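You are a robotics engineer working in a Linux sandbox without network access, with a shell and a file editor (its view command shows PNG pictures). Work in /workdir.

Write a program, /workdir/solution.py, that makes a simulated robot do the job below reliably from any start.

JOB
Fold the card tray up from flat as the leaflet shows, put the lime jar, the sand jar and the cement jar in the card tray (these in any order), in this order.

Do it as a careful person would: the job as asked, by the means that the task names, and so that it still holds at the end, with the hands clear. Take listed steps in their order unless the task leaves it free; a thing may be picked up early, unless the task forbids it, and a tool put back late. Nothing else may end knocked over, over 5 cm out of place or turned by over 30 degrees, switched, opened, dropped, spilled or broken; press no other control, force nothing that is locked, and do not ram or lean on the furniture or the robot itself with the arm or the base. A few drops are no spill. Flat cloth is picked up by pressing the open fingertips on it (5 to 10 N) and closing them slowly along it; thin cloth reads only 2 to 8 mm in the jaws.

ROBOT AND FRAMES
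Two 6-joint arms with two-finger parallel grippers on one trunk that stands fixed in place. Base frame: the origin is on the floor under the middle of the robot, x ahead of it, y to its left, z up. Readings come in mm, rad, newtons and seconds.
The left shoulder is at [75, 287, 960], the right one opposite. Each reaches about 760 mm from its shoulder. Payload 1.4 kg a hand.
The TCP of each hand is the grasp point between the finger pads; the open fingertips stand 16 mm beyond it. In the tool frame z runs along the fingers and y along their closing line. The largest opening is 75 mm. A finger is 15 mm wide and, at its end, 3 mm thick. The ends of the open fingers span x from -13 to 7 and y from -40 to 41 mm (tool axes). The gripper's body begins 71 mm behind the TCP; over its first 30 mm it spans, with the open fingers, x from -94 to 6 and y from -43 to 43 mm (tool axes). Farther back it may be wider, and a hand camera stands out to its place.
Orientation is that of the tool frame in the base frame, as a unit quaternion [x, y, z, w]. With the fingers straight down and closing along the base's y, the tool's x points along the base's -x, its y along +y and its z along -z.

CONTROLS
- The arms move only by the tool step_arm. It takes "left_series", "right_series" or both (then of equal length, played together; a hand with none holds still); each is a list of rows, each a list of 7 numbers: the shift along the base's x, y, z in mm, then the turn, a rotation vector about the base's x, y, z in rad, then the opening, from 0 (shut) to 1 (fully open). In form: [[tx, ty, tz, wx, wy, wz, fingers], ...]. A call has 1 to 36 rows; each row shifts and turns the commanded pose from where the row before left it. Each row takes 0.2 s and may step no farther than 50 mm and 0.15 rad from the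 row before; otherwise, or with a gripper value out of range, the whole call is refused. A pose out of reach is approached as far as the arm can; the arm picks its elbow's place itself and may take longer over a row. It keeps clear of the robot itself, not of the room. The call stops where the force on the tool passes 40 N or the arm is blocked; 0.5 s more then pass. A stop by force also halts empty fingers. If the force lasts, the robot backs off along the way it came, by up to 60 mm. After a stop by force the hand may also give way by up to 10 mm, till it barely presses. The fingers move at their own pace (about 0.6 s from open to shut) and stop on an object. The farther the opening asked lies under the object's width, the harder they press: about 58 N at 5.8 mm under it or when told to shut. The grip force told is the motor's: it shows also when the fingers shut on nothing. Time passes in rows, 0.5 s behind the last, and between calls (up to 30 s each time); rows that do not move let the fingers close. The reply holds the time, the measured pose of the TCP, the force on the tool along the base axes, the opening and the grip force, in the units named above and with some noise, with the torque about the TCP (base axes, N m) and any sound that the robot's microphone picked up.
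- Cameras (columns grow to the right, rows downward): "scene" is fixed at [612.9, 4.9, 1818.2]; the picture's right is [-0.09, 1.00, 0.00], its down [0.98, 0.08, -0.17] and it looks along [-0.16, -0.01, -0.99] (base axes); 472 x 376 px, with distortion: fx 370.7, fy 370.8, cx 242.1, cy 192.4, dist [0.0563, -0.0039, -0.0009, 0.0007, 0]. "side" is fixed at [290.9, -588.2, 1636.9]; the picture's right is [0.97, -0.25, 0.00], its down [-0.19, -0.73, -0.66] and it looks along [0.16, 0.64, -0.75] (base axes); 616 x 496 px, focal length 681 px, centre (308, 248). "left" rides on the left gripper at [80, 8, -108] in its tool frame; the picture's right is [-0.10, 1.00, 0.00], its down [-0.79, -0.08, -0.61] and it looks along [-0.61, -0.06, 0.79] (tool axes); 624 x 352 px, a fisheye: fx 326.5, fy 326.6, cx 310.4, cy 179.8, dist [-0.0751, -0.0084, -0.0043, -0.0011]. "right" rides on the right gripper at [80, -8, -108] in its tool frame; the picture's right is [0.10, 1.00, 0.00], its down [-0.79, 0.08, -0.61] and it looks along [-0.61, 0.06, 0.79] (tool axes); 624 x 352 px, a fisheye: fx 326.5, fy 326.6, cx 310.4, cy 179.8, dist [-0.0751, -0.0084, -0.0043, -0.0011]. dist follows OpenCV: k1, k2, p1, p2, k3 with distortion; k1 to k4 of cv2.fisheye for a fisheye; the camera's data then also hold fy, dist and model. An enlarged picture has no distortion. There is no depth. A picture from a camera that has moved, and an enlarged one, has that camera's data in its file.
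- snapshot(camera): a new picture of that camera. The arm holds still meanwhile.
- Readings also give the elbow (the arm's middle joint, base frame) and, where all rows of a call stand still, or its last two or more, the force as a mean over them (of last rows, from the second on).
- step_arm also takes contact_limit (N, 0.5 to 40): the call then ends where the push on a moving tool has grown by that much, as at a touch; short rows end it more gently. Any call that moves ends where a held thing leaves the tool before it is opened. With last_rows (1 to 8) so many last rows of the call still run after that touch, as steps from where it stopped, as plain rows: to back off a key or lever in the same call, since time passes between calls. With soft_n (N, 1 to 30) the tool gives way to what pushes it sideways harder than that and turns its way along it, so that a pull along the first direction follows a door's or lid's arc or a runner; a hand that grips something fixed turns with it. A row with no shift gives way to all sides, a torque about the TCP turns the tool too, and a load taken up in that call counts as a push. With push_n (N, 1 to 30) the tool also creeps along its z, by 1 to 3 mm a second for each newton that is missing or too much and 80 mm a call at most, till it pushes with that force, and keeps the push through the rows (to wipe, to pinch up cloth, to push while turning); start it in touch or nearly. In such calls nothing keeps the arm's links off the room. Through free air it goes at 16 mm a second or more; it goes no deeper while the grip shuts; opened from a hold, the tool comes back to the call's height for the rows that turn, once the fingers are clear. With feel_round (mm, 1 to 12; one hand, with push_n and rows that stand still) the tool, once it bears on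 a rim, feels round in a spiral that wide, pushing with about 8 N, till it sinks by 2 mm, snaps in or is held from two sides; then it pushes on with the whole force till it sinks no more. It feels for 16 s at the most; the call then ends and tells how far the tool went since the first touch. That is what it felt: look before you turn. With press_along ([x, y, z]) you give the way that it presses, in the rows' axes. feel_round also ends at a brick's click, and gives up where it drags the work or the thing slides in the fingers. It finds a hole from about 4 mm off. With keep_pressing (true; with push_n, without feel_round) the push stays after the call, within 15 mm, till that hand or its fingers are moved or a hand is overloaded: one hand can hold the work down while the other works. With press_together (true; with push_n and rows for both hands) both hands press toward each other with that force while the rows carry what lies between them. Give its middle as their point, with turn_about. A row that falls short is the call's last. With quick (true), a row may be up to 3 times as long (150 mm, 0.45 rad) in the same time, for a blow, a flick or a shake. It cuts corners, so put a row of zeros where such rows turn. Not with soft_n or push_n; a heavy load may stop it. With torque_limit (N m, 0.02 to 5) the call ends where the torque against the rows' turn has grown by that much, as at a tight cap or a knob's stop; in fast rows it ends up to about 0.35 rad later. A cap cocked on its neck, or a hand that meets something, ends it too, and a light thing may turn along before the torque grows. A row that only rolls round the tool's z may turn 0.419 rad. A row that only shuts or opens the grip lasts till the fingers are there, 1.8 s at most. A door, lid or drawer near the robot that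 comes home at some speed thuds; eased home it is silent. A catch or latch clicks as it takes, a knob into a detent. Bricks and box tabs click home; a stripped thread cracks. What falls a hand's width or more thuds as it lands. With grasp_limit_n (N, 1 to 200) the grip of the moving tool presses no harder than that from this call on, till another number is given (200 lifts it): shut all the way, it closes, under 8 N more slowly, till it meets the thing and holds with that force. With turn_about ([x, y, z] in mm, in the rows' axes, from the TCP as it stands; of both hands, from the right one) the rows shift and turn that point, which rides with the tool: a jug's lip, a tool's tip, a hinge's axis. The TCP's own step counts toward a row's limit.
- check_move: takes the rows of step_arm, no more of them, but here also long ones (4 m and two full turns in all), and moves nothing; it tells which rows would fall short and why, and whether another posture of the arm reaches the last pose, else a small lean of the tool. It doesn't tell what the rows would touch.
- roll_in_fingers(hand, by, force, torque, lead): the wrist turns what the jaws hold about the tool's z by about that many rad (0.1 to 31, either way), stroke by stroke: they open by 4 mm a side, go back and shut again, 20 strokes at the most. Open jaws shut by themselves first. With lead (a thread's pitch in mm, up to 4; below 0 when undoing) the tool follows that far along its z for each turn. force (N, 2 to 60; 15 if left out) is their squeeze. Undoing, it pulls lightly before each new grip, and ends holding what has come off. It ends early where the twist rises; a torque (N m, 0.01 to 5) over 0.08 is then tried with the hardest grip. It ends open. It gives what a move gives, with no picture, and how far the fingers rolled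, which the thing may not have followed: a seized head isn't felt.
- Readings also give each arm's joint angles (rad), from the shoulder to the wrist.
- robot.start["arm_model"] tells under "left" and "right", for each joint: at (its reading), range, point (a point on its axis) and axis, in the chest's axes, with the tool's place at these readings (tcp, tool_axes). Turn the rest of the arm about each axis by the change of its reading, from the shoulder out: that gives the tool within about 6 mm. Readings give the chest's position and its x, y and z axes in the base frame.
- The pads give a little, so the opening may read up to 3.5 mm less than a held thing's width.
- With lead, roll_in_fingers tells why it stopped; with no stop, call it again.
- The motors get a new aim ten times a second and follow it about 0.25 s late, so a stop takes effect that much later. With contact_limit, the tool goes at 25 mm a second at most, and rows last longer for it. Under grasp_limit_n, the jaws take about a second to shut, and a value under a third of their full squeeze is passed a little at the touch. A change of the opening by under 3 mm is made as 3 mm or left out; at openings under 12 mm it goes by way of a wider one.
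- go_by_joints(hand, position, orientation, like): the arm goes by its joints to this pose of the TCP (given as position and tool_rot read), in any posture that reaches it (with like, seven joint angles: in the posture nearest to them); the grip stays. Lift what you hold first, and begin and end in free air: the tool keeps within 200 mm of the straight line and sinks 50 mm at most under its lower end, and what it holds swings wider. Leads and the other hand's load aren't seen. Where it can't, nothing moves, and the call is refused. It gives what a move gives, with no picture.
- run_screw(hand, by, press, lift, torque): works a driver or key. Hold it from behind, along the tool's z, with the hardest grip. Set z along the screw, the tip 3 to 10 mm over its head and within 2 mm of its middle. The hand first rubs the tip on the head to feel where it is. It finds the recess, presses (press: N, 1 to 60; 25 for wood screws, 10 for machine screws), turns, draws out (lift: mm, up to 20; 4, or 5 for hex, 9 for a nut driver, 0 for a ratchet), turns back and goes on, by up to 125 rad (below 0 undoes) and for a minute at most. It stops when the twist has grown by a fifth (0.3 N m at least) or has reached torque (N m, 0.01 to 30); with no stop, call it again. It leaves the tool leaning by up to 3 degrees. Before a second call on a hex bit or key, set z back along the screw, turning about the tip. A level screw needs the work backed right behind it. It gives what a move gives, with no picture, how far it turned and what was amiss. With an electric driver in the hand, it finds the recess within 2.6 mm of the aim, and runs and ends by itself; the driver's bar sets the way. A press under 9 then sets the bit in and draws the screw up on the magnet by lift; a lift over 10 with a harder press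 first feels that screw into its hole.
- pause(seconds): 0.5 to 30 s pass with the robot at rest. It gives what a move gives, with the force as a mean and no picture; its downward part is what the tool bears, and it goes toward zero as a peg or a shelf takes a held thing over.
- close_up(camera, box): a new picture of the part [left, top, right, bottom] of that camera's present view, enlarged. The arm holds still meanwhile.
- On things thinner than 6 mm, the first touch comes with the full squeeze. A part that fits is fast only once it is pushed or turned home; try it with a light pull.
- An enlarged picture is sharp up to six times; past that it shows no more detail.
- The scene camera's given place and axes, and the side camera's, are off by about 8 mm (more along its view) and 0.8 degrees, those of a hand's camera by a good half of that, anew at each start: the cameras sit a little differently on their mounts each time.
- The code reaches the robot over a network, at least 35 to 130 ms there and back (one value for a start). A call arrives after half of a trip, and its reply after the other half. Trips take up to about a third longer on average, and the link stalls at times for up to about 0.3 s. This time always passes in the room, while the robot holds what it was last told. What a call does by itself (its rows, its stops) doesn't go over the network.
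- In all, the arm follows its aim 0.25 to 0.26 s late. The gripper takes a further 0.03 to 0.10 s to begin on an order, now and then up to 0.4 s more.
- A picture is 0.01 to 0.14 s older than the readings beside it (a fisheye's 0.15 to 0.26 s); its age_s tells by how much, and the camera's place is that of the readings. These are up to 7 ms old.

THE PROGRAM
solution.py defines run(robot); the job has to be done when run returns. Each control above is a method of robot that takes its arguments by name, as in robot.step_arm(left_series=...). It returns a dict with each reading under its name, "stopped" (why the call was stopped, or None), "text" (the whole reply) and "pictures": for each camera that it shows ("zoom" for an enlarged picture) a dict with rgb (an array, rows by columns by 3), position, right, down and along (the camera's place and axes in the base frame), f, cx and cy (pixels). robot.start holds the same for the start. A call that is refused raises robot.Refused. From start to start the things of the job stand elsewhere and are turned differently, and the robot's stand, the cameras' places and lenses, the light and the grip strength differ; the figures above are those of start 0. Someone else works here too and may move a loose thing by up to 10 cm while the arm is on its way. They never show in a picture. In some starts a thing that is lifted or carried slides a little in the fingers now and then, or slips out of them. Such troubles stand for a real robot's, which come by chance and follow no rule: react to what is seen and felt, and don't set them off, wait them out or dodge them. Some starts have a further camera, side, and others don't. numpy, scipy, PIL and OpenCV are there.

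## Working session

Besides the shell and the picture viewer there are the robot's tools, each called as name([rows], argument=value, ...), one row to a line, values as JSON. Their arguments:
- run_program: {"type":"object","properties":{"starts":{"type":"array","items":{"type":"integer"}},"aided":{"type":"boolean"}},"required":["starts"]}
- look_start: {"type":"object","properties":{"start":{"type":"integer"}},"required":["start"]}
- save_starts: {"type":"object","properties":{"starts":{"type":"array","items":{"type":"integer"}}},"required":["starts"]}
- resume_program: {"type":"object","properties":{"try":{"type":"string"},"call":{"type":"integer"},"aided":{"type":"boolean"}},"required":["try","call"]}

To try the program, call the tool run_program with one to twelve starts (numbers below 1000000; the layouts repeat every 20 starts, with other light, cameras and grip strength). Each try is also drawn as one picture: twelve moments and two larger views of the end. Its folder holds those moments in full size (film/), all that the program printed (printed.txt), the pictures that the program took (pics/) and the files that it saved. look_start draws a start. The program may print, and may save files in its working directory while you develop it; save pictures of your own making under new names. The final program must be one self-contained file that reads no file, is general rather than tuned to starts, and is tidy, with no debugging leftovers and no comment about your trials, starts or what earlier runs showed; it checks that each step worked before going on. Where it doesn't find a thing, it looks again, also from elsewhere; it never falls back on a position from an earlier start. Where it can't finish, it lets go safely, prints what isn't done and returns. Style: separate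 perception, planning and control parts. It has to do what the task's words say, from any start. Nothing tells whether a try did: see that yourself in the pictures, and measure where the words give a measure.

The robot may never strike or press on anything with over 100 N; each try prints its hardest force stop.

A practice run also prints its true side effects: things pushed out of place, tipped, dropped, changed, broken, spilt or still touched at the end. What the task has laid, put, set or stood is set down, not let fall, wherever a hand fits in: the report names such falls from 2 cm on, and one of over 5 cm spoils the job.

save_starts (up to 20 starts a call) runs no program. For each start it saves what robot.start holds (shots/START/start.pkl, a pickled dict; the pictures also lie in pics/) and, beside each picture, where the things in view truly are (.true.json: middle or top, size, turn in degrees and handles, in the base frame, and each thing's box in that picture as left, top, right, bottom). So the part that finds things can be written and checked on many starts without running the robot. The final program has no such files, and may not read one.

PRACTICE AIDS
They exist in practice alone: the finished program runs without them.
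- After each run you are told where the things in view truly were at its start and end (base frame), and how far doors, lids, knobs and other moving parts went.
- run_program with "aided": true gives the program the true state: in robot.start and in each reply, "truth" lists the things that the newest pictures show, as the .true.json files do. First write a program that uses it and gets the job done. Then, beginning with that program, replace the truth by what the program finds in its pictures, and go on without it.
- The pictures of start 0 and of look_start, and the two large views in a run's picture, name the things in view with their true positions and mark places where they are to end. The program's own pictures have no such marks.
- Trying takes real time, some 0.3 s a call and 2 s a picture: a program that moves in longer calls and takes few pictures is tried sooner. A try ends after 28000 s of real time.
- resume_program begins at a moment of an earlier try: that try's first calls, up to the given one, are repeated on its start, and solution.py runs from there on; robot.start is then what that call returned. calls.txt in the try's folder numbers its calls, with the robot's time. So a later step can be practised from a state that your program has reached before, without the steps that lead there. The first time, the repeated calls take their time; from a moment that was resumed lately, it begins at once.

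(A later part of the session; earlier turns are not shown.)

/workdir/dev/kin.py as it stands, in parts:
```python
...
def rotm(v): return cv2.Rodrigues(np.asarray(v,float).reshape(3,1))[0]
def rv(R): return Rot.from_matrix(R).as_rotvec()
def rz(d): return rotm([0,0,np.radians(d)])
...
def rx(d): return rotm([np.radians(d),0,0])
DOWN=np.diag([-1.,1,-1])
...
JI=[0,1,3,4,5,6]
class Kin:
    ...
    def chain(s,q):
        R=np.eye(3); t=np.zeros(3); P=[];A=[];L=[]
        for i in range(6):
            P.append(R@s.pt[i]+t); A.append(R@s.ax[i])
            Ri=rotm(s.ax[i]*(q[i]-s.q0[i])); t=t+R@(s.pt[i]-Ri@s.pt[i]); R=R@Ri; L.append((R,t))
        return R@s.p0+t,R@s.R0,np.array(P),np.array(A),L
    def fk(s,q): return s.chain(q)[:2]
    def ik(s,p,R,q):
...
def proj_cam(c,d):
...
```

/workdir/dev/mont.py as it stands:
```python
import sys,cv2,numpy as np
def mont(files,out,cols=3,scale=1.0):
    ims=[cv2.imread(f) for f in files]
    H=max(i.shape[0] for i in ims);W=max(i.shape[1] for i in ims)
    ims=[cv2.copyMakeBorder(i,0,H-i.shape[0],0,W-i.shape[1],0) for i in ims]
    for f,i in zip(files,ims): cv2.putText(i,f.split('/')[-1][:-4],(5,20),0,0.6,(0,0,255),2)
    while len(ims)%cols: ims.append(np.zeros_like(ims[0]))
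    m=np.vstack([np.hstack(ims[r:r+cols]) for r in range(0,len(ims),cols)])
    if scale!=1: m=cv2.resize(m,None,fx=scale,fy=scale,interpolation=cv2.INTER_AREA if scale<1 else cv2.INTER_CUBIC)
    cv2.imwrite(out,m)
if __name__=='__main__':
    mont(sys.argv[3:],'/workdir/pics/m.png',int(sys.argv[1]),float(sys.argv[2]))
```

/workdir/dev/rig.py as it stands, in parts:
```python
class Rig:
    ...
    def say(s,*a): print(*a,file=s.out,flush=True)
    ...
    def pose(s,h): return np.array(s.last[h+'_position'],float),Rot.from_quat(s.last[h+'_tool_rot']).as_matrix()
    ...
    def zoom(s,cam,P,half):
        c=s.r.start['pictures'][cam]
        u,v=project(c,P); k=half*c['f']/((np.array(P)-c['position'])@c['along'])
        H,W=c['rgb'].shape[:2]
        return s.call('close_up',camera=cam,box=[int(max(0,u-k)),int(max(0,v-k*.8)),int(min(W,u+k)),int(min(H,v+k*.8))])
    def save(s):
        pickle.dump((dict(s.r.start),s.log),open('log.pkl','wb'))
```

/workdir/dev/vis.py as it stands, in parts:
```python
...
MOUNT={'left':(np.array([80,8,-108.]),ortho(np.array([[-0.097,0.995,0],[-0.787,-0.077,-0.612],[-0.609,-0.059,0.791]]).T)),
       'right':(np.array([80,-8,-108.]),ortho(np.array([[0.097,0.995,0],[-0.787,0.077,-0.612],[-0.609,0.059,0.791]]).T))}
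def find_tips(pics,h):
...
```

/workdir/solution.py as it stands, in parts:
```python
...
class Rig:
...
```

```bash
cd /workdir/dev; cat > cal.py <<'E'
from vis import *
MASS=np.array([0,1.4,0.98,0.47,0.4,0.75])
def gravity(k,q):
    p,R,P,A,L=k.chain(q)
    com=np.array([P[1],(P[1]+P[2])/2,(P[2]+P[3])/2,(P[3]+P[4])/2,(P[4]+P[5])/2,p+R@[-40,0,-100]])
    out=np.zeros(6)
    for i in range(1,6):
        m=(MASS[i:,None]*(com[i:]-P[i])).sum(0); out[i]=-9.81e-3*(A[i,0]*m[1]-A[i,1]*m[0])
    return out
X0=np.r_[np.zeros(12),0,0.0,0.3,0.5,0.3,0.1,np.zeros(6),np.zeros(6)]
SG=np.r_[[2]*6,[5]*3,[0.4]*3,0.01,0.05,0.1,0.2,0.3,0.1,[12]*3,[1.0]*3,[0.15]*6]
class Cal:
    def __init__(s,k,h,x=None): s.k=k; s.h=h; s.x=X0.copy() if x is None else x
    def true(s,q,x=None,d=0,G=None):
        x=s.x if x is None else x; k=s.k
        if G is None: G=gravity(k,q)
        p,R=k.fk(q+np.radians(x[:6]+x[12:18]*G+x[24:30]*d))
        Rb=rotm(np.radians(x[21:24])); return Rb@(p-k.pt[0])+k.pt[0]+x[18:21],Rb@R
    def mount(s,x=None):
        x=s.x if x is None else x; mp,mR=MOUNT[s.h]; return mp+x[6:9],rotm(np.radians(x[9:12]))@mR
    def solve(s,p,R,q):
        pn,Rn=p.copy(),R.copy()
        for _ in range(4):
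            q,e=s.k.ik(pn,Rn,q); pt,Rt=s.true(q); pq,Rq=s.k.fk(q)
            pn=pq+p-pt; Rn=R@Rt.T@Rq
        return pn,Rn,q,e
    def fit(s,views,tips):
        G=[gravity(s.k,v['q']) for v in views]; c=views[0]['c']
        TP=np.array([[6,-39.3,15.5],[6,39.3,15.5]])
        def res(x):
            mp,mR=s.mount(x); out=[]
            for v,g in zip(views,G):
                p,R=s.true(v['q'],x,v['d'],g)
                out.append(((proj_cam(c,(v['Q']-p-R@mp)@(R@mR))-v['tg'])*v['ng']).sum(1)*0.7)
            return np.r_[np.concatenate(out),(proj_cam(c,(TP-mp)@mR)-tips).ravel()/0.15,(x-X0)/SG]
        o=least_squares(res,s.x); s.x=o.x
        return np.sqrt((o.fun[:-34]**2).mean())/0.7,o.fun[-34:-30]*0.15
if __name__=='__main__':
  import sys
  np.set_printoptions(precision=2)
  for run in sys.argv[1:]:
    st,B,C,data=pickle.load(open(f'../runs/{run}/cal.pkl','rb')); X={}
    for h in('left','right'):
        k=Kin(st,h); D=[d for d in data if d[0]==h]
        Q=[np.array(d[2][h+'_joint angles'])[JI] for d in D]
        DQ=[np.sign(b-a) for a,b in zip([Q[0]]+Q[:-1],Q)]
        V=[dict(q=q,d=dq,c=d[1],Q=d[5]['Q'][::3]@B.T+C,tg=d[5]['tg'][::3],ng=d[5]['ng'][::3]) for q,dq,d in zip(Q,DQ,D)]
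        cal=Cal(k,h); print(run,h,cal.fit(V,find_tips([d[1] for d in D],h)),cal.x); X[h]=cal.x
    pickle.dump(X,open(f'x_{run[4:]}.pkl','wb'))
E
python3 cal.py 005_start0 005_start8
cat > rig2.py <<'E'
SHORT={'front wall':'F','back wall':'B','right front ear':'rfe','right back ear':'rbe','left front ear':'lfe','left back ear':'lbe','right outer wall':'ro','right wall top':'rt','right inner wall':'ri','left outer wall':'lo','left wall top':'lt','left inner wall':'li'}
class Rig2(Rig):
    """poses are given in the tray's frame, for the fingertip point"""
    def __init__(s,robot,x):
        super().__init__(robot)
        X=pickle.load(open(f'/workdir/dev/x_{x}.pkl','rb'))
        s.cal={h:Cal(s.kin[h],h,X[h]) for h in X}
        s.T={}; s.absorb(robot.start); s.anchor(); s.tipv=np.array([-1.,0,16])
        s.qc={h:s.q(h) for h in X}
        s.tg={h:s.tip(h) for h in X}
    def absorb(s,r):
        for t in r.get('truth',[]): s.T[t['name']]=t
        s.seen={t['name'] for t in r.get('truth',[])}
    def anchor(s):
        t=s.T['card tray']; s.B=rz(t['yaw']+90); s.C=np.r_[t['centre'][:2],740.]
    def call(s,name,**k):
        r=super().call(name,**k); s.absorb(r); return r
    def tip(s,h):
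        p,R=s.cal[h].true(s.q(h)); return s.B.T@(p+R@s.tipv-s.C),s.B.T@R
    def nominal(s,h,p,R):
        Rw=s.B@R; pw=s.C+s.B@np.array(p,float)-Rw@s.tipv
        pn,Rn,q,e=s.cal[h].solve(pw,Rw,s.qc[h]); s.qc[h]=q
        if e>1: s.say('   IK short',h,round(e),np.degrees(q))
        return pn,Rn
    def state(s):
        t=s.T['card tray']; d=s.B.T@(np.array(t['centre'])-s.C)
        return f"tray{'' if 'card tray' in s.seen else '?'} {d.round().astype(int).tolist()} yaw {t['yaw']+90:.0f} tilt {t['tilt']} "+' '.join(f"{b}={s.T['card tray '+a]['now']:.0f}{'' if 'card tray '+a in s.seen else '?'}" for a,b in SHORT.items() if 'card tray '+a in s.T and s.T['card tray '+a]['now']!=0)
    def rep(s,tag,hs):
        o=''
        for h in hs:
            p,R=s.tip(h); o+=f" {h[0]} {p} e{s.pose(h)[0]-s.cmd[h][0]} F{s.B.T@s.last[h+'_ft_force']} w{s.last[h+'_width']:.0f}"
        txt=s.last['text']; snd=[l for l in txt.split('\n') if 'sound' in l or 'hear' in l or 'click' in l or 'short' in l]
        s.say(s.n,tag,o,'|',s.state(),s.last['stopped'] or '',*snd)
    def path(s,tag='',step=30,rstep=0.12,hold=0,kw={},**W):
        """W[h] = list of (p,R,g); equal lengths"""
        W={h:(w if isinstance(w,list) else [w]) for h,w in W.items()}
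        rows={h:[] for h in W}
        for i in range(len(next(iter(W.values())))):
            n=1
            for h,w in W.items():
                p,R,g=w[i]; c,Rc=s.tg[h][:2]
                n=max(n,int(np.ceil(np.linalg.norm(np.array(p)-c)/step)),int(np.ceil(np.linalg.norm(rv(R@Rc.T))/rstep)))
            for h,w in W.items():
                p,R,g=w[i]; c,Rc=s.tg[h][:2]; p=np.array(p,float); d=rv(R@Rc.T)
                for j in range(1,n+1):
                    pn,Rn=s.nominal(h,c+(p-c)*j/n,rotm(d*j/n)@Rc)
                    dp=pn-s.cmd[h][0]; dr=rv(Rn@s.cmd[h][1].T)
                    dp*=min(1,49/(np.linalg.norm(dp)+1e-9)); dr*=min(1,.149/(np.linalg.norm(dr)+1e-9))
                    rows[h].append([*map(float,dp),*map(float,dr),float(g)]); s.cmd[h]=(s.cmd[h][0]+dp,rotm(dr)@s.cmd[h][1])
                s.tg[h]=(p,R); s.g[h]=g
        for h in W: rows[h]+=[[0,0,0,0,0,0,float(s.g[h])]]*hold
        N=len(next(iter(rows.values())))
        for i in range(0,N,36):
            r=s.call('step_arm',**{h+'_series':v[i:i+36] for h,v in rows.items()},**kw)
            if r['stopped']:
                for h in W: s.cmd[h]=s.pose(h); s.tg[h]=s.tip(h); s.qc[h]=s.q(h)
                break
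        s.rep(tag,list(W)); return r
    def look(s,cam='side',P=(0,0,30),half=260):
        s.zoom(cam,s.C+s.B@np.array(P,float),half)
E
cat > mk.sh <<'E'
#!/bin/bash
cd /workdir/dev; (cat kin.py vis.py; sed '/^if __name__/,$d' cal.py; cat rig.py rig2.py "$@") | grep -v '^from \(kin\|rig\|vis\) import' > ../solution.py
E
cat > e4.py <<'E'
def run(robot):
    g=Rig2(robot,'start0')
    RL=rx(-35)@DOWN; RR=rx(20)@DOWN
    g.path('above',left=([0,60,120],RL,0),right=([100,-230,200],RR,0))
    g.path('above',left=([0,60,15],RL,0),right=([135,-50,100],RR,0))
    for z in (5,2,-1,-4,-7,-10): g.path('hold',left=([0,60,z],RL,0),hold=2)
    g.path('r',right=([140,-50,15],RR,0))
    for z in (5,2,-1,-4): g.path('down',right=([140,-50,z],RR,0),hold=2)
    g.look(); g.call('snapshot',camera='right')
    for u in (136,133,130,127,124): g.path('in',right=([u,-50,-3],RR,0),hold=2)
    g.look('side',(100,-50,10),120)
    g.look()
    for a in (3,6,10,15,20,30,40,50,60):
        t=np.radians(a); g.path(f'arc{a}',right=([66.5+7+51*np.cos(t),-50,53*np.sin(t)],RR,0),hold=1)
    g.look(); g.call('snapshot',camera='right')
    g.save()
E
./mk.sh e4.py
```

```text
005_start0 left (np.float64(0.4681672191337941), array([ 0.02, -0.03, -0.07,  0.07])) [ 0.32  0.68 -0.88  4.99  0.35 -1.   -1.34  4.08  2.4  -0.43 -0.49  0.14 -0.    0.01  0.1   0.55  0.51  0.1  19.05  2.38 -5.51 -0.49 -0.81 -0.08 -0.15 -0.09 -0.07 -0.13  0.02 -0.02]
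005_start0 right (np.float64(0.4755396340809504), array([-0.06, -0.04,  0.06,  0.  ])) [ 0.01  0.43 -1.15  0.86 -0.12  1.05 -4.09  3.24  4.38  0.01  0.07  0.31  0.   -0.01  0.29  0.37  0.52  0.1   5.22 -1.25 -2.3  -0.2  -0.99  0.   -0.13 -0.01  0.01  0.03 -0.06 -0.02]
005_start8 left (np.float64(0.4341436348246561), array([-0.07, -0.04,  0.03,  0.02])) [ 0.48  1.58 -0.89  3.12  1.53  2.42  6.88 -6.23 -8.67 -0.15 -0.86  0.21 -0.   -0.03  0.15  0.52  0.49  0.1  13.1   2.39 -1.63 -0.29 -1.14 -0.12 -0.22 -0.01  0.11  0.16 -0.03 -0.05]
005_start8 right (np.float64(0.44685362438707904), array([ 0.05,  0.03,  0.02, -0.02])) [-0.26  0.43 -1.32  0.29 -1.92 -1.21 -5.02  0.92  2.25 -0.42 -0.27  0.35  0.    0.04  0.2   0.32  0.29  0.1   1.73 -2.96 -2.69 -0.15 -1.23 -0.06 -0.1  -0.05 -0.04 -0.07 -0.01 -0.02]
```

run_program(starts=[0], aided=true)

```text
start 0: the program ran to its end; ended at 34 s after 33 calls; force stops 0; side effects: none; picture: runs/006_start0/film.png
truly, at the start (base frame, mm): card tray middle [418.0, 129.0, 741.0], turned -87.0 degrees; lime jar middle [477.0, -167.0, 777.0], turned -102.0 degrees; card tray inside top [422.0, 129.0, 743.0], turned -87.0 degrees; sand jar middle [557.0, -183.0, 777.0], turned -102.0 degrees; cement jar middle [637.0, -199.0, 777.0], turned -102.0 degrees; card tray front wall middle [322.0, 124.0, 741.0], turned to 0.0 degrees (shut 90.0, open 0.0); card tray right front ear middle [331.0, -11.0, 741.0], turned to 0.0 degrees (shut 90.0, open 0.0); card tray left front ear middle [317.0, 258.0, 741.0], turned to 0.0 degrees (shut 90.0, open 0.0); card tray right outer wall middle [425.0, -9.0, 741.0], turned to 0.0 degrees (shut 90.0, open 0.0); card tray left outer wall middle [411.0, 266.0, 741.0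], turned to 0.0 degrees (shut 90.0, open 0.0); card tray right wall top middle [427.0, -41.0, 741.0], turned to 0.0 degrees (shut 90.0, open 0.0); card tray left wall top middle [409.0, 298.0, 741.0], turned to 0.0 degrees (shut 90.0, open 0.0); card tray right inner wall middle [428.0, -73.0, 741.0], turned to 0.0 degrees (shut 90.0, open 0.0); card tray back wall middle [514.0, 133.0, 741.0], turned to 0.0 degrees (shut 90.0, open 0.0); card tray left inner wall middle [408.0, 330.0, 741.0], turned to 0.0 degrees (shut 90.0, open 0.0); card tray right back ear middle [519.0, -1.0, 741.0], turned to 0.0 degrees (shut 90.0, open 0.0)
truly, at the end (base frame, mm): card tray middle [418.0, 129.0, 741.0], turned -87.0 degrees; lime jar middle [477.0, -167.0, 777.0], turned -102.0 degrees; card tray inside top [422.0, 129.0, 743.0], turned -87.0 degrees; sand jar middle [557.0, -183.0, 777.0], turned -102.0 degrees; cement jar middle [637.0, -199.0, 777.0], turned -102.0 degrees; card tray left outer wall middle [411.0, 266.0, 741.0], turned to 0.0 degrees (shut 90.0, open 0.0); card tray right inner wall middle [428.0, -73.0, 741.0], turned to 0.0 degrees (shut 90.0, open 0.0); card tray right wall top middle [427.0, -41.0, 741.0], turned to 0.0 degrees (shut 90.0, open 0.0); card tray front wall middle [322.0, 124.0, 741.0], turned to 0.0 degrees (shut 90.0, open 0.0); card tray left front ear middle [317.0, 258.0, 741.0], turned to 0.0 degrees (shut 90.0, open 0.0); card tray right outer wall middle [425.0, -9.0, 741.0], turned to 0.0 degrees (shut 90.0, open 0.0); card tray left wall top middle [409.0, 298.0, 741.0], turned to 0.0 degrees (shut 90.0, open 0.0); card tray right back ear middle [519.0, -1.0, 741.0], turned to 0.0 degrees (shut 90.0, open 0.0); card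 tray back wall middle [514.0, 133.0, 741.0], turned to 0.0 degrees (shut 90.0, open 0.0); card tray left back ear middle [505.0, 268.0, 741.0], turned to 0.0 degrees (shut 90.0, open 0.0); card tray left inner wall middle [408.0, 330.0, 741.0], turned to 0.0 degrees (shut 90.0, open 0.0)
truly, parts that move: card tray front wall turns from 90 (shut) to 0 (open) degrees: 0 at the start, 0 to 0 on the way, 0 at the end; card tray right front ear turns from 90 (shut) to 0 (open) degrees: 0 at the start, 0 to 0 on the way, 0 at the end; card tray left front ear turns from 90 (shut) to 0 (open) degrees: 0 at the start, 0 to 0 on the way, 0 at the end; card tray right outer wall turns from 90 (shut) to 0 (open) degrees: 0 at the start, 0 to 0 on the way, 0 at the end; card tray left outer wall turns from 90 (shut) to 0 (open) degrees: 0 at the start, 0 to 0 on the way, 0 at the end; card tray right wall top turns from 90 (shut) to 0 (open) degrees: 0 at the start, 0 to 0 on the way, 0 at the end; card tray left wall top turns from 90 (shut) to 0 (open) degrees: 0 at the start, 0 to 0 on the way, 0 at the end; card tray right inner wall turns from 90 (shut) to 0 (open) degrees: 0 at the start, 0 to 0 on the way, 0 at the end
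```

```bash
cd /workdir; cat > dev/last.sh <<'E'
#!/bin/bash
cd /workdir; d=$(ls -d runs/* | tail -1); echo $d; cat $d/out.txt $d/printed.txt | cut -c1-260
f=$(ls $d/pics/*.png | grep -v /000_); [ -n "$f" ] && python3 dev/mont.py ${1:-3} ${2:-1} $f
E
chmod +x dev/last.sh; dev/last.sh
```

```text
runs/006_start0
   IK short right 1 [10.5 50.1 38.8 88.  73.5  7.5]
   IK short right 87 [12.3 57.9 23.2 88.  72.3  9.4]
   IK short right 65 [14.1 58.8 24.9 83.  71.2 11.2]
   IK short right 49 [15.7 60.1 24.9 79.7 70.1 12.9]
1 above  l [-23.   53.2 138.6] e[-21.4 -10.6  19.5] F[-5.4  0.1 -0.2] w0 r [  49.7 -291.2  205.7] e[-47.9 -63.7   4.5] F[-3.  -0.3 -0.3] w0 | tray [0, 0, 1] yaw 3 tilt 0   right hand out of reach, approached as far as the arm can: row 14 (row 14: joint 4 at it
   IK short right 38 [18.3 62.  24.9 78.8 70.2 15.6]
   IK short right 34 [20.7 63.9 24.9 77.9 70.5 18.2]
   IK short right 41 [23.  65.8 24.9 77.1 70.7 20.7]
   IK short right 56 [25.2 67.6 24.9 76.5 71.  23. ]
   IK short right 68 [27.3 69.3 24.9 74.9 71.2 25.3]
   IK short right 78 [29.4 71.  24.9 72.3 71.5 27.5]
   IK short right 89 [31.3 72.6 24.9 69.8 71.9 29.6]
2 above  l [-19.4  52.5  65. ] e[-17.6 -11.3  50.9] F[-0.  -0.2  0.2] w0 r [  73.1 -183.4  145.1] e[ -54.4 -137.7   43.9] F[-0.3  0.6  0.1] w0 | tray [0, 0, 1] yaw 3 tilt 0   right hand out of reach, approached as far as the arm can: row 5 (row 5: joint 4 at i
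3 hold  l [-20.7  53.3  54.3] e[-18.6 -11.1  50.4] F[-0.2 -0.5  0.9] w0 | tray [0, 0, 1] yaw 3 tilt 0  
4 hold  l [-20.2  53.2  52.2] e[-18.4 -11.1  51.1] F[ 0.2 -0.1  1.1] w0 | tray [0, 0, 1] yaw 3 tilt 0  
5 hold  l [-20.8  52.6  48.9] e[-17.9 -11.4  51.2] F[-2.2 -0.3  0.4] w0 | tray [0, 0, 1] yaw 3 tilt 0  
6 hold  l [-19.2  53.   46.5] e[-17.6 -11.   51.4] F[-0.1 -1.2  1.3] w0 | tray [0, 0, 1] yaw 3 tilt 0  
7 hold  l [-19.5  52.9  43.3] e[-17.7 -11.2  51.3] F[-0.3  0.2  0.6] w0 | tray [0, 0, 1] yaw 3 tilt 0  
8 hold  l [-19.2  52.8  40. ] e[-17.9 -11.3  50.7] F[0.3 0.3 0.1] w0 | tray [0, 0, 1] yaw 3 tilt 0  
   IK short right 86 [31.2 75.3 24.9 67.2 71.9 29.5]
   IK short right 83 [31.2 78.  24.9 64.5 71.9 29.4]
   IK short right 82 [31.2 80.7 24.9 61.8 71.9 29.4]
9 r  r [  69.6 -185.8   56.5] e[ -62.9 -140.2   39.7] F[7.5 2.5 0. ] w0 | tray [0, 0, 1] yaw 3 tilt 0  
   IK short right 82 [31.2 81.7 24.9 60.9 71.9 29.4]
10 down  r [  70.9 -186.4   50.1] e[ -60.9 -140.2   44.1] F[2.4 0.6 0. ] w0 | tray [0, 0, 1] yaw 3 tilt 0  
   IK short right 82 [31.2 82.  24.9 60.6 71.9 29.4]
11 down  r [  71.  -186.5   47.6] e[ -60.9 -141.    44.1] F[ 2.2  1.2 -0.1] w0 | tray [0, 0, 1] yaw 3 tilt 0  
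   IK short right 81 [31.2 82.3 24.9 60.3 71.9 29.4]
12 down  r [  71.4 -186.4   46.5] e[ -60.7 -140.2   46.2] F[-2.4 -0.9 -0.3] w0 | tray [0, 0, 1] yaw 3 tilt 0  
   IK short right 81 [31.2 82.6 24.9 60.  71.9 29.4]
13 down  r [  72.1 -186.1   44.8] e[ -59.5 -140.1   48.1] F[ 1.7 -0.2  0.4] w0 | tray [0, 0, 1] yaw 3 tilt 0  
   IK short right 78 [31.3 82.5 24.9 60.1 71.9 29.5]
16 in  r [  66.3 -187.1   38.5] e[ -61.3 -141.4   40.2] F[ 4.5  1.6 -0.7] w0 | tray [0, 0, 1] yaw 3 tilt 0  
   IK short right 76 [31.5 82.5 24.9 60.2 72.  29.7]
17 in  r [  64.7 -187.7   40.6] e[ -60.6 -141.8   42.3] F[3.4 1.9 0.1] w0 | tray [0, 0, 1] yaw 3 tilt 0  
   IK short right 73 [31.6 82.4 24.9 60.2 72.  29.8]
18 in  r [  61.6 -187.7   40. ] e[ -59.9 -141.8   42.3] F[ 3.8  1.2 -0.9] w0 | tray [0, 0, 1] yaw 3 tilt 0  
   IK short right 71 [31.7 82.4 24.9 60.2 72.  29.9]
19 in  r [  58.9 -188.1   40. ] e[ -59.8 -142.2   42. ] F[ 3.3  0.8 -0.6] w0 | tray [0, 0, 1] yaw 3 tilt 0  
   IK short right 68 [31.9 82.4 24.9 60.2 72.  30. ]
20 in  r [  55.4 -189.3   39.6] e[ -60.1 -142.8   41.6] F[3.5 0.2 0. ] w0 | tray [0, 0, 1] yaw 3 tilt 0  
   IK short right 69 [31.8 81.9 24.9 60.8 72.  30. ]
23 arc3  r [  55.9 -189.1   44.3] e[ -60.9 -143.3   40.2] F[ 2.9 -0.2  0.1] w0 | tray [0, 0, 1] yaw 3 tilt 0  
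   IK short right 69 [31.9 81.6 24.9 61.  72.  30. ]
24 arc6  r [  55.  -188.4   47.4] e[ -61.  -142.5   41. ] F[-0.9  0.3 -0.5] w0 | tray [0, 0, 1] yaw 3 tilt 0  
   IK short right 68 [31.9 81.2 24.9 61.4 72.  30. ]
25 arc10  r [  55.1 -188.3   51. ] e[ -60.2 -142.    41.3] F[ 5.2  1.7 -0.8] w0 | tray [0, 0, 1] yaw 3 tilt 0  
   IK short right 68 [31.9 80.8 24.9 61.8 72.  30.1]
26 arc15  r [  54.4 -188.5   54.8] e[ -59.9 -142.7   40.1] F[ 0.7 -0.9 -0.9] w0 | tray [0, 0, 1] yaw 3 tilt 0  
   IK short right 67 [32.  80.3 24.9 62.3 72.  30.1]
27 arc20  r [  55.2 -188.1   61.7] e[ -58.3 -141.6   42.8] F[ 2.5  0.4 -0.3] w0 | tray [0, 0, 1] yaw 3 tilt 0  
   IK short right 65 [32.1 79.5 24.9 63.1 72.  30.3]
28 arc30  r [  50.7 -187.5   68.9] e[ -58.8 -141.8   41.2] F[3.3 0.8 0.3] w0 | tray [0, 0, 1] yaw 3 tilt 0  
   IK short right 61 [32.3 78.7 24.9 63.9 72.1 30.5]
29 arc40  r [  45.7 -188.6   78.2] e[ -58.3 -142.1   43.3] F[2.7 0.7 0.2] w0 | tray [0, 0, 1] yaw 3 tilt 0  
   IK short right 57 [32.6 78.  24.9 64.6 72.1 30.7]
30 arc50  r [  37.9 -188.2   84.2] e[ -60.  -142.3   42.7] F[ 2.4  0.8 -0.7] w0 | tray [0, 0, 1] yaw 3 tilt 0  
   IK short right 51 [33.  77.4 24.9 65.2 72.1 31. ]
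31 arc60  r [  29.3 -187.6   89.8] e[ -60.6 -142.    42.9] F[4.5 1.  0.1] w0 | tray [0, 0, 1] yaw 3 tilt 0  
```

View /workdir/pics/m.png

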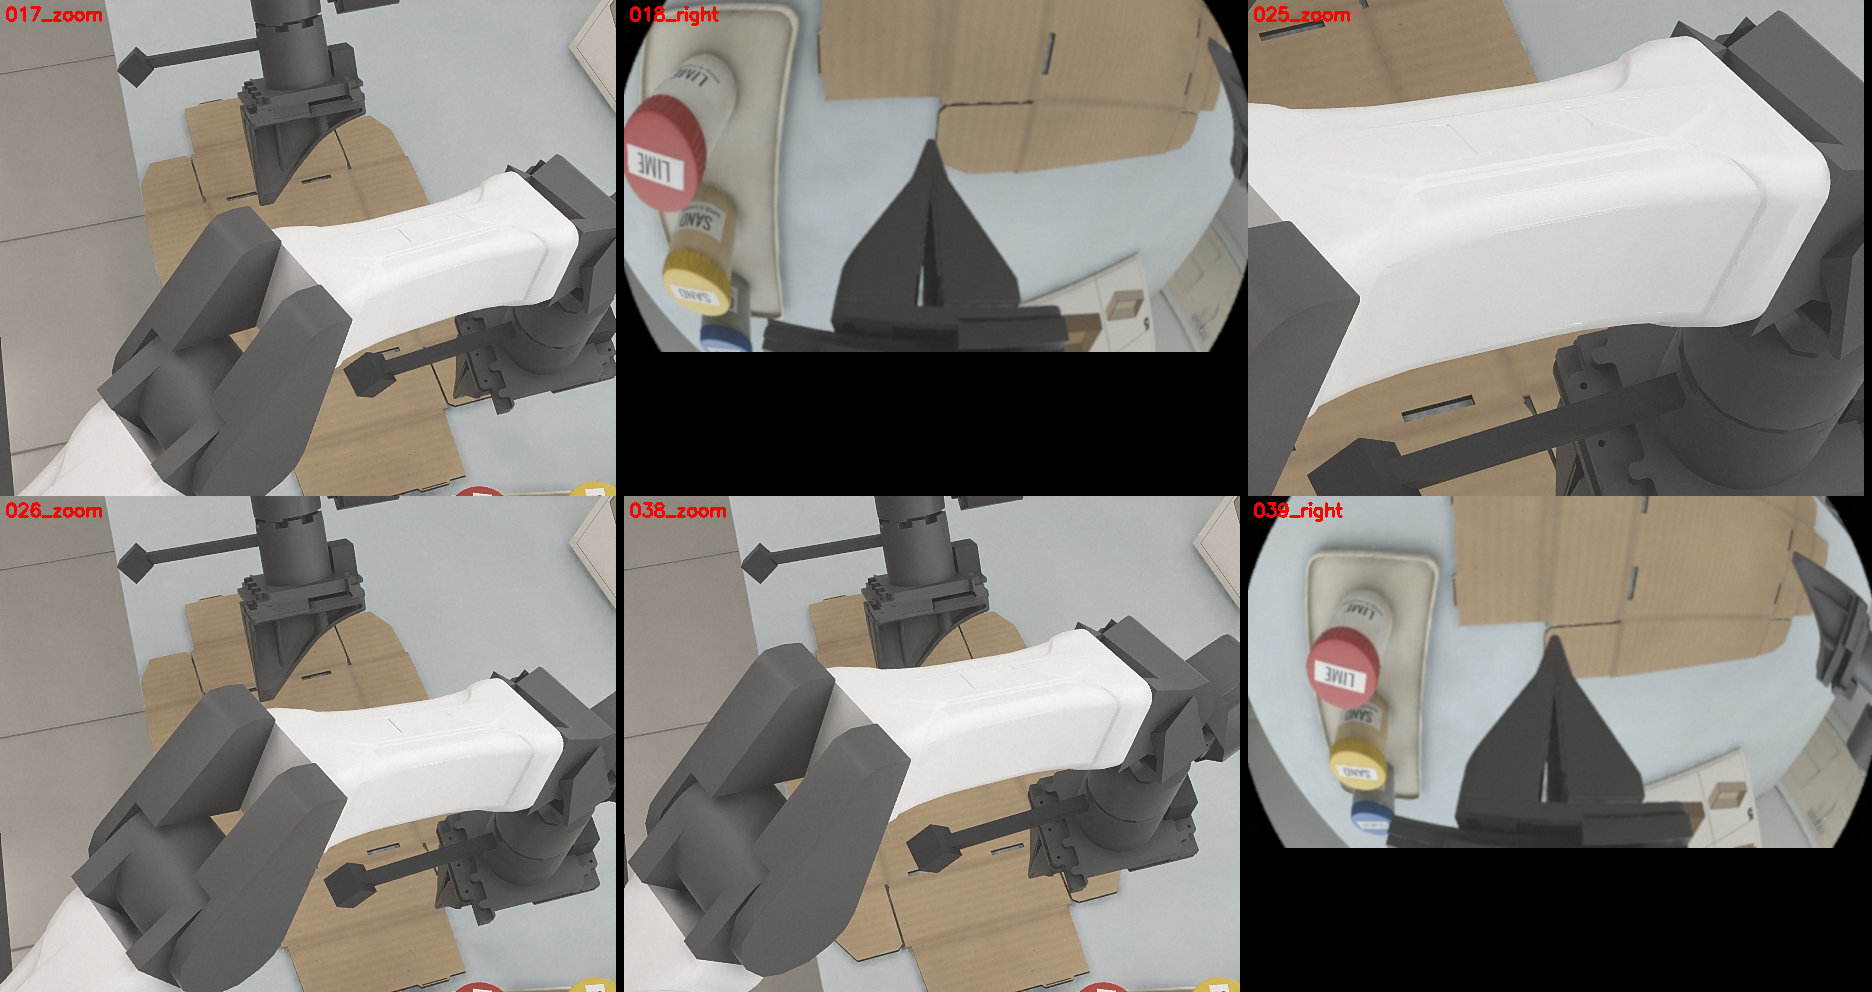

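```bash
cd /workdir/dev; python3 - <<'E'
s=open('rig2.py').read()
s=s.replace("if r['stopped']:\n","if r['stopped'] or 'out of reach' in r['text']:\n")
s=s.replace("if e>1: s.say('   IK short',h,round(e),np.degrees(q))","if e>1 and s.short!=s.n: s.short=s.n; s.say('   IK short',h,round(e),np.degrees(q),p)")
s=s.replace("s.T={};","s.short=-1; s.T={};")
open('rig2.py','w').write(s)
E
cat > dry.py <<'E'
import sys,os,pickle,json,glob,numpy as np
sys.path.insert(0,'/workdir'); os.chdir('/tmp')
import solution as S
class Fake:
    class Refused(Exception): pass
    def __init__(s,i):
        s.start=pickle.load(open(f'/workdir/shots/{i}/start.pkl','rb')); T={}
        for f in glob.glob(f'/workdir/shots/{i}/pics/*.true.json'):
            for t in json.load(open(f))['things']: T[t['name']]=t
        s.start['truth']=list(T.values()); s.st=dict(s.start); s.k={h:S.Kin(s.start,h) for h in('left','right')}
        s.q={h:np.array(s.start[h+'_joint angles'])[S.JI] for h in s.k}
    def step_arm(s,**k):
        for h in s.k:
            for row in k.get(h+'_series',[]):
                p=np.array(s.st[h+'_position'])+row[:3]; R=S.rotm(row[3:6])@S.Rot.from_quat(s.st[h+'_tool_rot']).as_matrix()
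                s.q[h],e=s.k[h].ik(p,R,s.q[h]); s.st[h+'_position']=p; s.st[h+'_tool_rot']=S.Rot.from_matrix(R).as_quat()
                s.st[h+'_joint angles']=np.insert(s.q[h],2,0); s.st[h+'_width']=75*row[6]
        return dict(s.st)
    def __getattr__(s,n): return lambda **k: dict(s.st)
S.Rig.save=lambda s:None
S.run(Fake(int(sys.argv[1])))
L=open('/tmp/out.txt').read().split('\n')
print('\n'.join(l[:200] for l in L if 'short' in l or len(sys.argv)>2))
E
cat > e4.py <<'E'
def run(robot):
    g=Rig2(robot,'start8')
    RL=rx(-15)@DOWN; RR=rx(40)@DOWN
    g.path('above',left=([60,120,150],RL,0),right=([-30,-200,160],RR,0))
    g.path('above',right=([0,-60,15],RR,0),left=([140,60,40],RL,0))
    for z in (5,2,-1,-4,-7,-10): g.path('hold',right=([0,-60,z],RR,0),hold=2)
    for z in (15,5,2,-1,-4): g.path('down',left=([140,60,z],RL,0),hold=2)
    g.look(); g.call('snapshot',camera='left')
    for u in (136,133,130,127,124): g.path('in',left=([u,60,-3],RL,0),hold=2)
    g.look('side',(100,60,10),120)
    g.look()
    for a in (3,6,10,15,20,30,40,50,60):
        t=np.radians(a); g.path(f'arc{a}',left=([66.5+7+51*np.cos(t),60,53*np.sin(t)],RL,0),hold=1)
    g.look(); g.call('snapshot',camera='left')
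    g.save()
E
./mk.sh e4.py; python3 dry.py 8
```

```text
(no output)
```

run_program(starts=[8], aided=true)

```text
start 8: the program ran to its end; ended at 32 s after 33 calls; force stops 0; side effects: keep box is still touched; picture: runs/007_start8/film.png
truly, at the start (base frame, mm): card tray middle [365.0, 180.0, 741.0], turned -90.0 degrees; lime jar middle [323.0, -140.0, 777.0], turned -90.0 degrees; card tray inside top [369.0, 180.0, 743.0], turned -90.0 degrees; sand jar middle [405.0, -140.0, 777.0], turned -90.0 degrees; cement jar middle [487.0, -140.0, 777.0], turned -90.0 degrees; jar tray middle [405.0, -140.0, 745.0], turned -90.0 degrees; card tray front wall middle [269.0, 180.0, 741.0], turned to 0.0 degrees (shut 90.0, open 0.0); card tray right inner wall middle [365.0, -22.0, 741.0], turned to 0.0 degrees (shut 90.0, open 0.0); card tray right front ear middle [271.0, 45.0, 741.0], turned to 0.0 degrees (shut 90.0, open 0.0); card tray right wall top middle [365.0, 10.0, 741.0], turned to 0.0 degrees (shut 90.0, open 0.0); card tray right outer wall middle [365.0, 42.0, 741.0], turned to 0.0 degrees (shut 90.0, open 0.0); card tray back wall middle [461.0, 180.0, 741.0], turned to 0.0 degrees (shut 90.0, open 0.0); card tray left front ear middle [271.0, 315.0, 741.0], turned to 0.0 degrees (shut 90.0, open 0.0); card tray left outer wall middle [365.0, 318.0, 741.0], turned to 0.0 degrees (shut 90.0, open 0.0); card tray right back ear middle [459.0, 45.0, 741.0], turned to 0.0 degrees (shut 90.0, open 0.0); card tray left wall top middle [365.0, 350.0, 741.0], turned to 0.0 degrees (shut 90.0, open 0.0)
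truly, at the end (base frame, mm): card tray middle [365.0, 186.0, 741.0], turned -89.0 degrees; lime jar middle [323.0, -140.0, 777.0], turned -90.0 degrees; card tray inside top [369.0, 186.0, 743.0], turned -89.0 degrees; sand jar middle [405.0, -140.0, 777.0], turned -90.0 degrees; cement jar middle [487.0, -140.0, 777.0], turned -90.0 degrees; card tray right outer wall middle [367.0, 48.0, 742.0], turned to 0.0 degrees (shut 90.0, open 0.0); card tray back wall middle [461.0, 187.0, 742.0], turned to 0.0 degrees (shut 90.0, open 0.0); card tray left back ear middle [458.0, 322.0, 742.0], turned to 0.0 degrees (shut 90.0, open 0.0); card tray right wall top middle [367.0, 16.0, 742.0], turned to -0.0 degrees (shut 90.0, open 0.0); card tray right back ear middle [461.0, 52.0, 742.0], turned to 0.0 degrees (shut 90.0, open 0.0); card tray right front ear middle [273.0, 50.0, 742.0], turned to 0.0 degrees (shut 90.0, open 0.0); card tray front wall middle [269.0, 184.0, 742.0], turned to 0.0 degrees (shut 90.0, open 0.0); card tray right inner wall middle [368.0, -16.0, 742.0], turned to -0.0 degrees (shut 90.0, open 0.0); card tray left outer wall middle [363.0, 323.0, 742.0], turned to 0.0 degrees (shut 90.0, open 0.0); card tray left wall top middle [363.0, 356.0, 742.0], turned to -0.0 degrees (shut 90.0, open 0.0); card tray left inner wall middle [362.0, 387.0, 742.0], turned to -0.0 degrees (shut 90.0, open 0.0)
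truly, parts that move: card tray front wall turns from 90 (shut) to 0 (open) degrees: 0 at the start, 0 to 0 on the way, 0 at the end; card tray right inner wall turns from 90 (shut) to 0 (open) degrees: 0 at the start, 0 to 0 on the way, -0 at the end; card tray right front ear turns from 90 (shut) to 0 (open) degrees: 0 at the start, 0 to 0 on the way, 0 at the end; card tray right wall top turns from 90 (shut) to 0 (open) degrees: 0 at the start, 0 to 0 on the way, -0 at the end; card tray right outer wall turns from 90 (shut) to 0 (open) degrees: 0 at the start, 0 to 0 on the way, 0 at the end; card tray back wall turns from 90 (shut) to 0 (open) degrees: 0 at the start, 0 to 0 on the way, 0 at the end; card tray left front ear turns from 90 (shut) to 0 (open) degrees: 0 at the start, 0 to 0 on the way, 0 at the end; card tray left outer wall turns from 90 (shut) to 0 (open) degrees: 0 at the start, 0 to 0 on the way, 0 at the end
```

```bash
cd /workdir; dev/last.sh
```

```text
runs/007_start8
1 above  l [ 59.  121.4 150.1] e[-1.4  1.   0.3] F[-5.8 -1.6 -1.5] w0 r [ -29.4 -199.7  162.8] e[0.5 0.4 3. ] F[-2.4  0.   0.6] w0 | tray [0, 0, 1] yaw 0 tilt 0  
2 above  r [  1.9 -62.8  15.4] e[ 1.5 -2.1  0.9] F[-5.6 -4.5  1.9] w0 l [139.5  61.2  42. ] e[-0.9  1.6  1.7] F[-5.9 -0.6  0.4] w0 | tray [0, 0, 1] yaw 0 tilt 0  
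3 hold  r [ -0.5 -60.9   6.1] e[-0.2 -0.8  1.2] F[-1.2 -1.   0.9] w0 | tray [0, 0, 1] yaw 0 tilt 0  
4 hold  r [ -0.3 -60.8   5.4] e[ 0.2 -0.5  4. ] F[-1.2 -1.4  0.6] w0 | tray [0, 0, 1] yaw 0 tilt 0  
5 hold  r [  0.4 -59.6   5.1] e[1.4 0.5 6.7] F[-2.2 -1.8  3.1] w0 | tray [1, 1, 1] yaw 0 tilt 0  
6 hold  r [  1.7 -57.5   5.6] e[2.  2.  9.3] F[-1.2 -2.   1.6] w0 | tray [1, 3, 1] yaw 0 tilt 0  
7 hold  r [  1.7 -57.1   4.8] e[ 2.4  2.9 12.2] F[-1.4 -3.   3. ] w0 | tray [1, 4, 1] yaw 0 tilt 0  
8 hold  r [  3.1 -55.9   5. ] e[ 3.   4.2 14.9] F[-1.6 -2.2  3.1] w0 | tray [1, 5, 1] yaw 0 tilt 0  
9 down  l [141.8  61.   18.7] e[1.2 1.2 3.3] F[0.8 1.  0.9] w0 | tray [1, 5, 1] yaw 0 tilt 0  
10 down  l [141.6  61.    8.5] e[1.  0.8 3.5] F[-0.1  0.4  0.8] w0 | tray [1, 5, 1] yaw 0 tilt 0  
11 down  l [141.3  60.9   4.7] e[0.9 1.  3. ] F[-0.2  0.5  0.1] w0 | tray [1, 5, 1] yaw 0 tilt 0  
12 down  l [142.   60.9   2.3] e[1.5 0.9 3.5] F[0.2 0.4 0.2] w0 | tray [1, 5, 1] yaw 0 tilt 0  
13 down  l [141.8  60.9   1.5] e[1.1 1.1 5.2] F[1.2 1.7 1.6] w0 | tray [1, 5, 1] yaw 0 tilt 0  
16 in  l [141.7  60.9   1.3] e[5.  1.  4.5] F[2.8 1.  2.4] w0 | tray [1, 5, 1] yaw 0 tilt 0  
17 in  l [141.7  60.9   1.9] e[7.9 1.  4.6] F[ 3.5 -0.1  1.4] w0 | tray [1, 5, 1] yaw 0 tilt 0  
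18 in  l [140.5  61.    1.3] e[10.   1.   4.8] F[3.6 0.6 1.2] w0 | tray [1, 5, 1] yaw 0 tilt 0  
19 in  l [140.1  60.9   1.3] e[12.4  0.8  5.2] F[3.8 0.  0.6] w0 | tray [1, 5, 1] yaw 0 tilt 0  
20 in  l [139.   60.9   1.7] e[14.  1.  5.] F[5.4 0.7 1.6] w0 | tray [1, 5, 1] yaw 0 tilt 0  
23 arc3  l [132.6  61.1   2.6] e[7.6 1.3 0.3] F[ 2.9  0.7 -0.4] w0 | tray [1, 5, 1] yaw 0 tilt 0  
24 arc6  l [131.6  61.5   3. ] e[ 7.   1.1 -2. ] F[1.9 0.4 0.3] w0 | tray [1, 6, 1] yaw 1 tilt 0  
25 arc10  l [126.6  60.8   6.9] e[ 2.5  1.  -1.7] F[ 3.7  0.  -1. ] w0 | tray [0, 6, 1] yaw 1 tilt 0  
26 arc15  l [123.9  60.9  11.1] e[ 0.5  1.  -2.7] F[ 5.3  1.  -0.9] w0 | tray [0, 6, 1] yaw 1 tilt 0  
27 arc20  l [122.8  61.   15.2] e[ 1.1  0.8 -2.7] F[ 6.8  0.3 -2.3] w0 | tray [0, 6, 1] yaw 1 tilt 0  
28 arc30  l [118.5  61.2  23.5] e[ 0.8  1.3 -2.8] F[1.3 0.4 0. ] w0 | tray [0, 6, 1] yaw 1 tilt 0  
29 arc40  l [112.9  61.4  31.4] e[ 0.3  1.5 -2.5] F[ 1.8  0.2 -0.3] w0 | tray [0, 6, 1] yaw 1 tilt 0  
30 arc50  l [106.8  61.5  38.3] e[ 0.3  1.4 -2.1] F[ 2.5  0.2 -0.9] w0 | tray [0, 6, 1] yaw 1 tilt 0  
31 arc60  l [98.5 61.  43.4] e[-0.8  1.2 -2.8] F[ 3.3  0.2 -0.7] w0 | tray [0, 6, 1] yaw 1 tilt 0  
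```

View /workdir/pics/m.png

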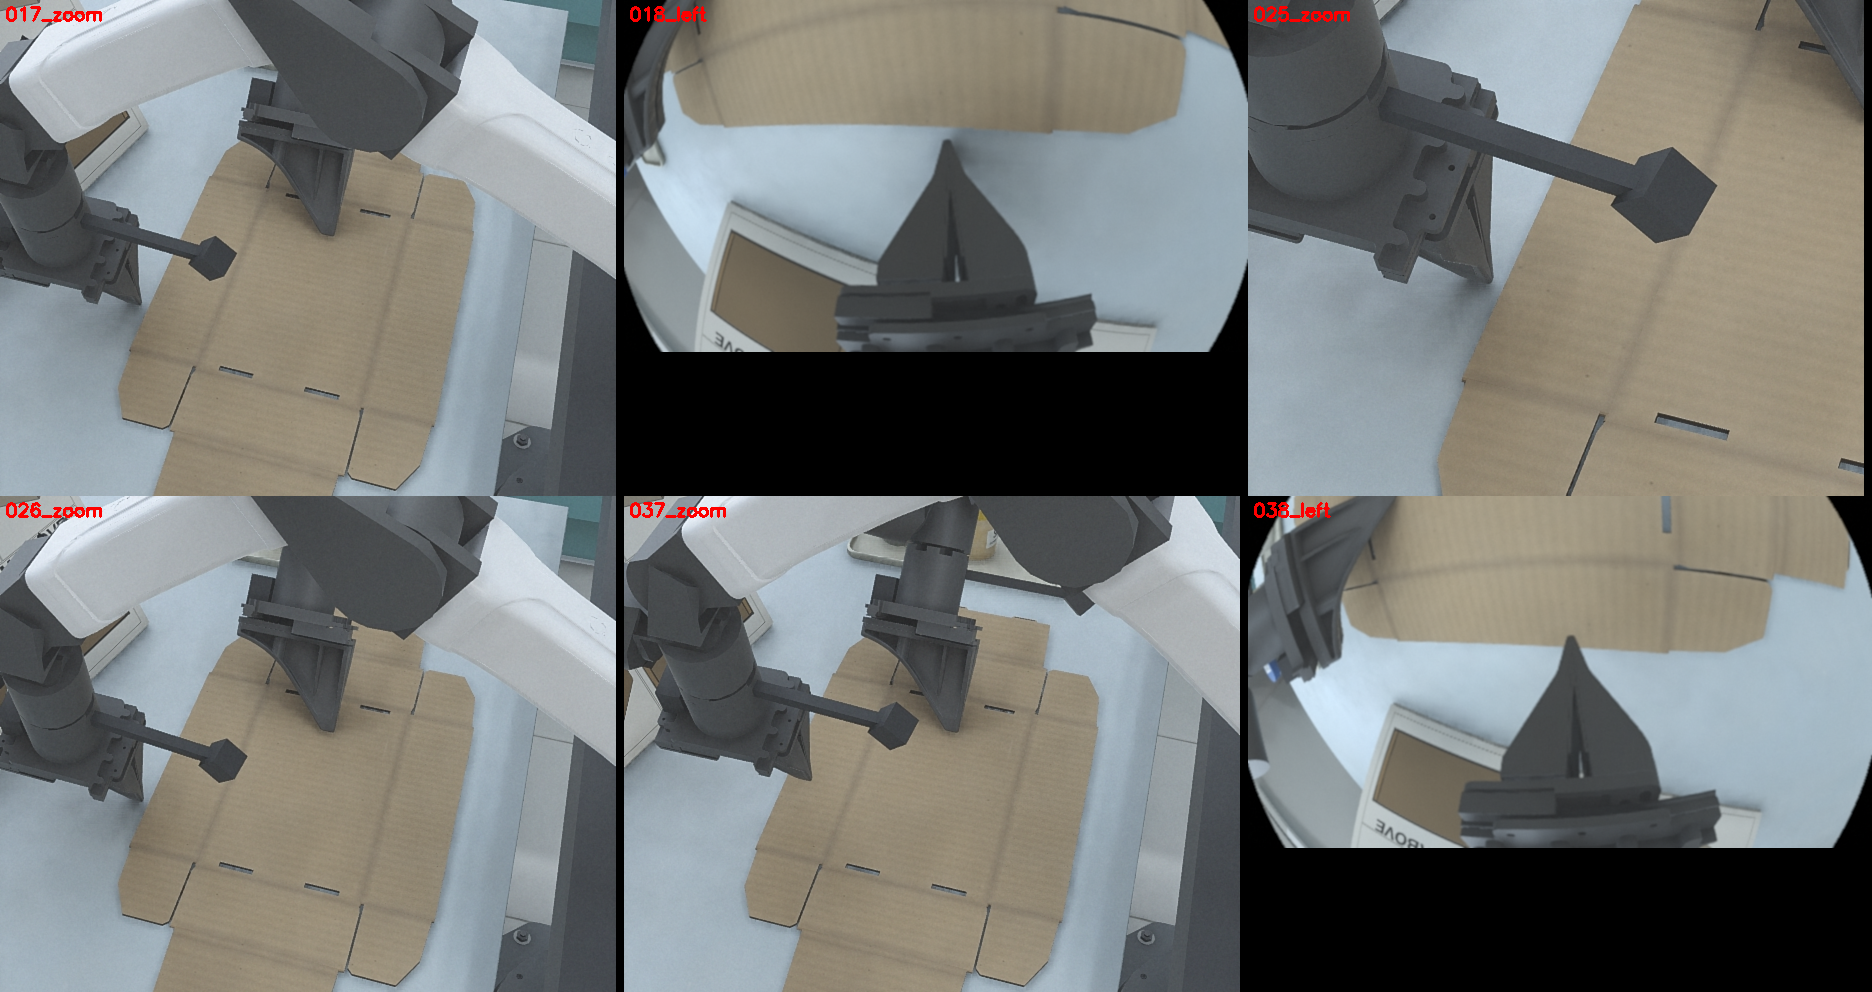

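```bash
cd /workdir/dev; cat > t6.py <<'E'
from kin import *
np.set_printoptions(precision=2)
for run in ('007_start8','005_start0'):
  st,log=pickle.load(open(f'../runs/{run}/log.pkl','rb'))
  for h in('left','right'):
    k=Kin(st,h); p=np.array(st[h+'_position']); R=Rot.from_quat(st[h+'_tool_rot']).as_matrix(); qc=np.array(st[h+'_joint angles'])[JI]
    E=[];T=[]
    for n,a,r in log:
        if n!='step_arm': continue
        for row in a.get(h+'_series',[]): p=p+row[:3]; R=rotm(row[3:6])@R
        q=np.array(r[h+'_joint angles'])[JI]; pp,RR,P,A,_=k.chain(q); J=np.r_[np.cross(A,pp-P).T/1000,A.T]
        pm=np.array(r[h+'_position']); Rm=Rot.from_quat(r[h+'_tool_rot']).as_matrix()
        e=np.linalg.solve(J,np.r_[(pm-p)/1000,rv(Rm@R.T)]); tau=J.T@np.r_[r[h+'_ft_force'],r[h+'_ft_torque']]
        if h+'_series' in a:
            E.append(e);T.append(tau)
            if run[:3]=='007' and (h=='right' or 9<len(E)<16): print(h,np.degrees(e),tau)
    E=np.array(E);T=np.array(T); print(run,h,'K',(E*T).sum(0)/(E*E).sum(0),'sd e',np.degrees(E.std(0)),'sd tau',T.std(0))
E
python3 t6.py
```

```text
left [-0.11 -0.32 -0.79 -0.95  0.16  0.13] [-0.46 -1.18 -1.44 -0.76  0.15 -0.01]
left [-0.1  -0.39 -0.8  -1.46  0.14  0.11] [-0.18 -1.01 -1.44 -0.87  0.04 -0.03]
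left [-0.12 -0.12 -1.27 -1.37  0.14  0.1 ] [-0.58 -1.7  -2.16 -1.18  0.17 -0.04]
left [-0.16  0.05 -0.36 -1.3   0.16  0.25] [-0.46 -0.44 -0.96 -0.71  0.13 -0.04]
left [-0.13  0.4  -0.44 -1.33  0.16  0.25] [-0.26 -0.58 -0.8  -0.51  0.06 -0.06]
left [-0.1   0.3  -0.21 -0.52  0.15  0.14] [-0.2  -0.37 -1.15 -0.95  0.09 -0.04]
007_start8 left K [125.94  14.32 118.18  38.48  28.12 -10.76] sd e [0.03 0.42 0.45 0.55 0.03 0.05] sd tau [0.33 0.63 1.02 0.72 0.09 0.04]
right [ 0.26 -0.22 -0.76  0.98  0.68 -0.18] [ 0.66 -0.07  0.51  0.44 -0.2   0.01]
right [-0.3  -0.29  0.38 -0.2  -0.05 -0.11] [ 0.93  0.39  1.94  1.16 -0.58 -0.14]
right [-0.06 -0.26  0.17  0.17 -0.04 -0.05] [ 0.23 -0.11  0.32  0.24 -0.18 -0.03]
right [-0.04 -0.63  0.1   0.55  0.03 -0.16] [ 0.06  0.12  0.53  0.35 -0.1  -0.01]
right [-0.11 -0.9   0.2   0.17 -0.2  -0.13] [ 0.4  -0.9   0.2   0.32 -0.46  0.  ]
right [-0.1  -1.1   0.16 -0.07 -0.44 -0.05] [-0.1  -0.3   0.39  0.32 -0.17 -0.02]
right [-0.11 -1.32 -0.03  0.21 -0.69  0.06] [-0.33 -0.81  0.3   0.36 -0.27 -0.01]
right [-0.13 -1.52 -0.05 -0.04 -1.01  0.02] [ 0.02 -0.94  0.14  0.29 -0.41  0.03]
007_start8 right K [-33.97  30.04  37.35  21.62  17.34  11.42] sd e [0.15 0.48 0.32 0.36 0.48 0.08] sd tau [0.39 0.47 0.54 0.28 0.16 0.05]
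005_start0 left K [ -6.82 -17.57  46.67 -12.14   2.1    0.73] sd e [0.2  0.42 0.42 0.89 0.34 0.4 ] sd tau [0.26 0.27 0.76 0.48 0.11 0.1 ]
005_start0 right K [-1.18 -0.09 -0.08  0.34  1.37  0.12] sd e [ 2.98 23.76 49.96 28.39  1.57 13.81] sd tau [0.33 0.56 0.9  0.75 0.09 0.14]
```

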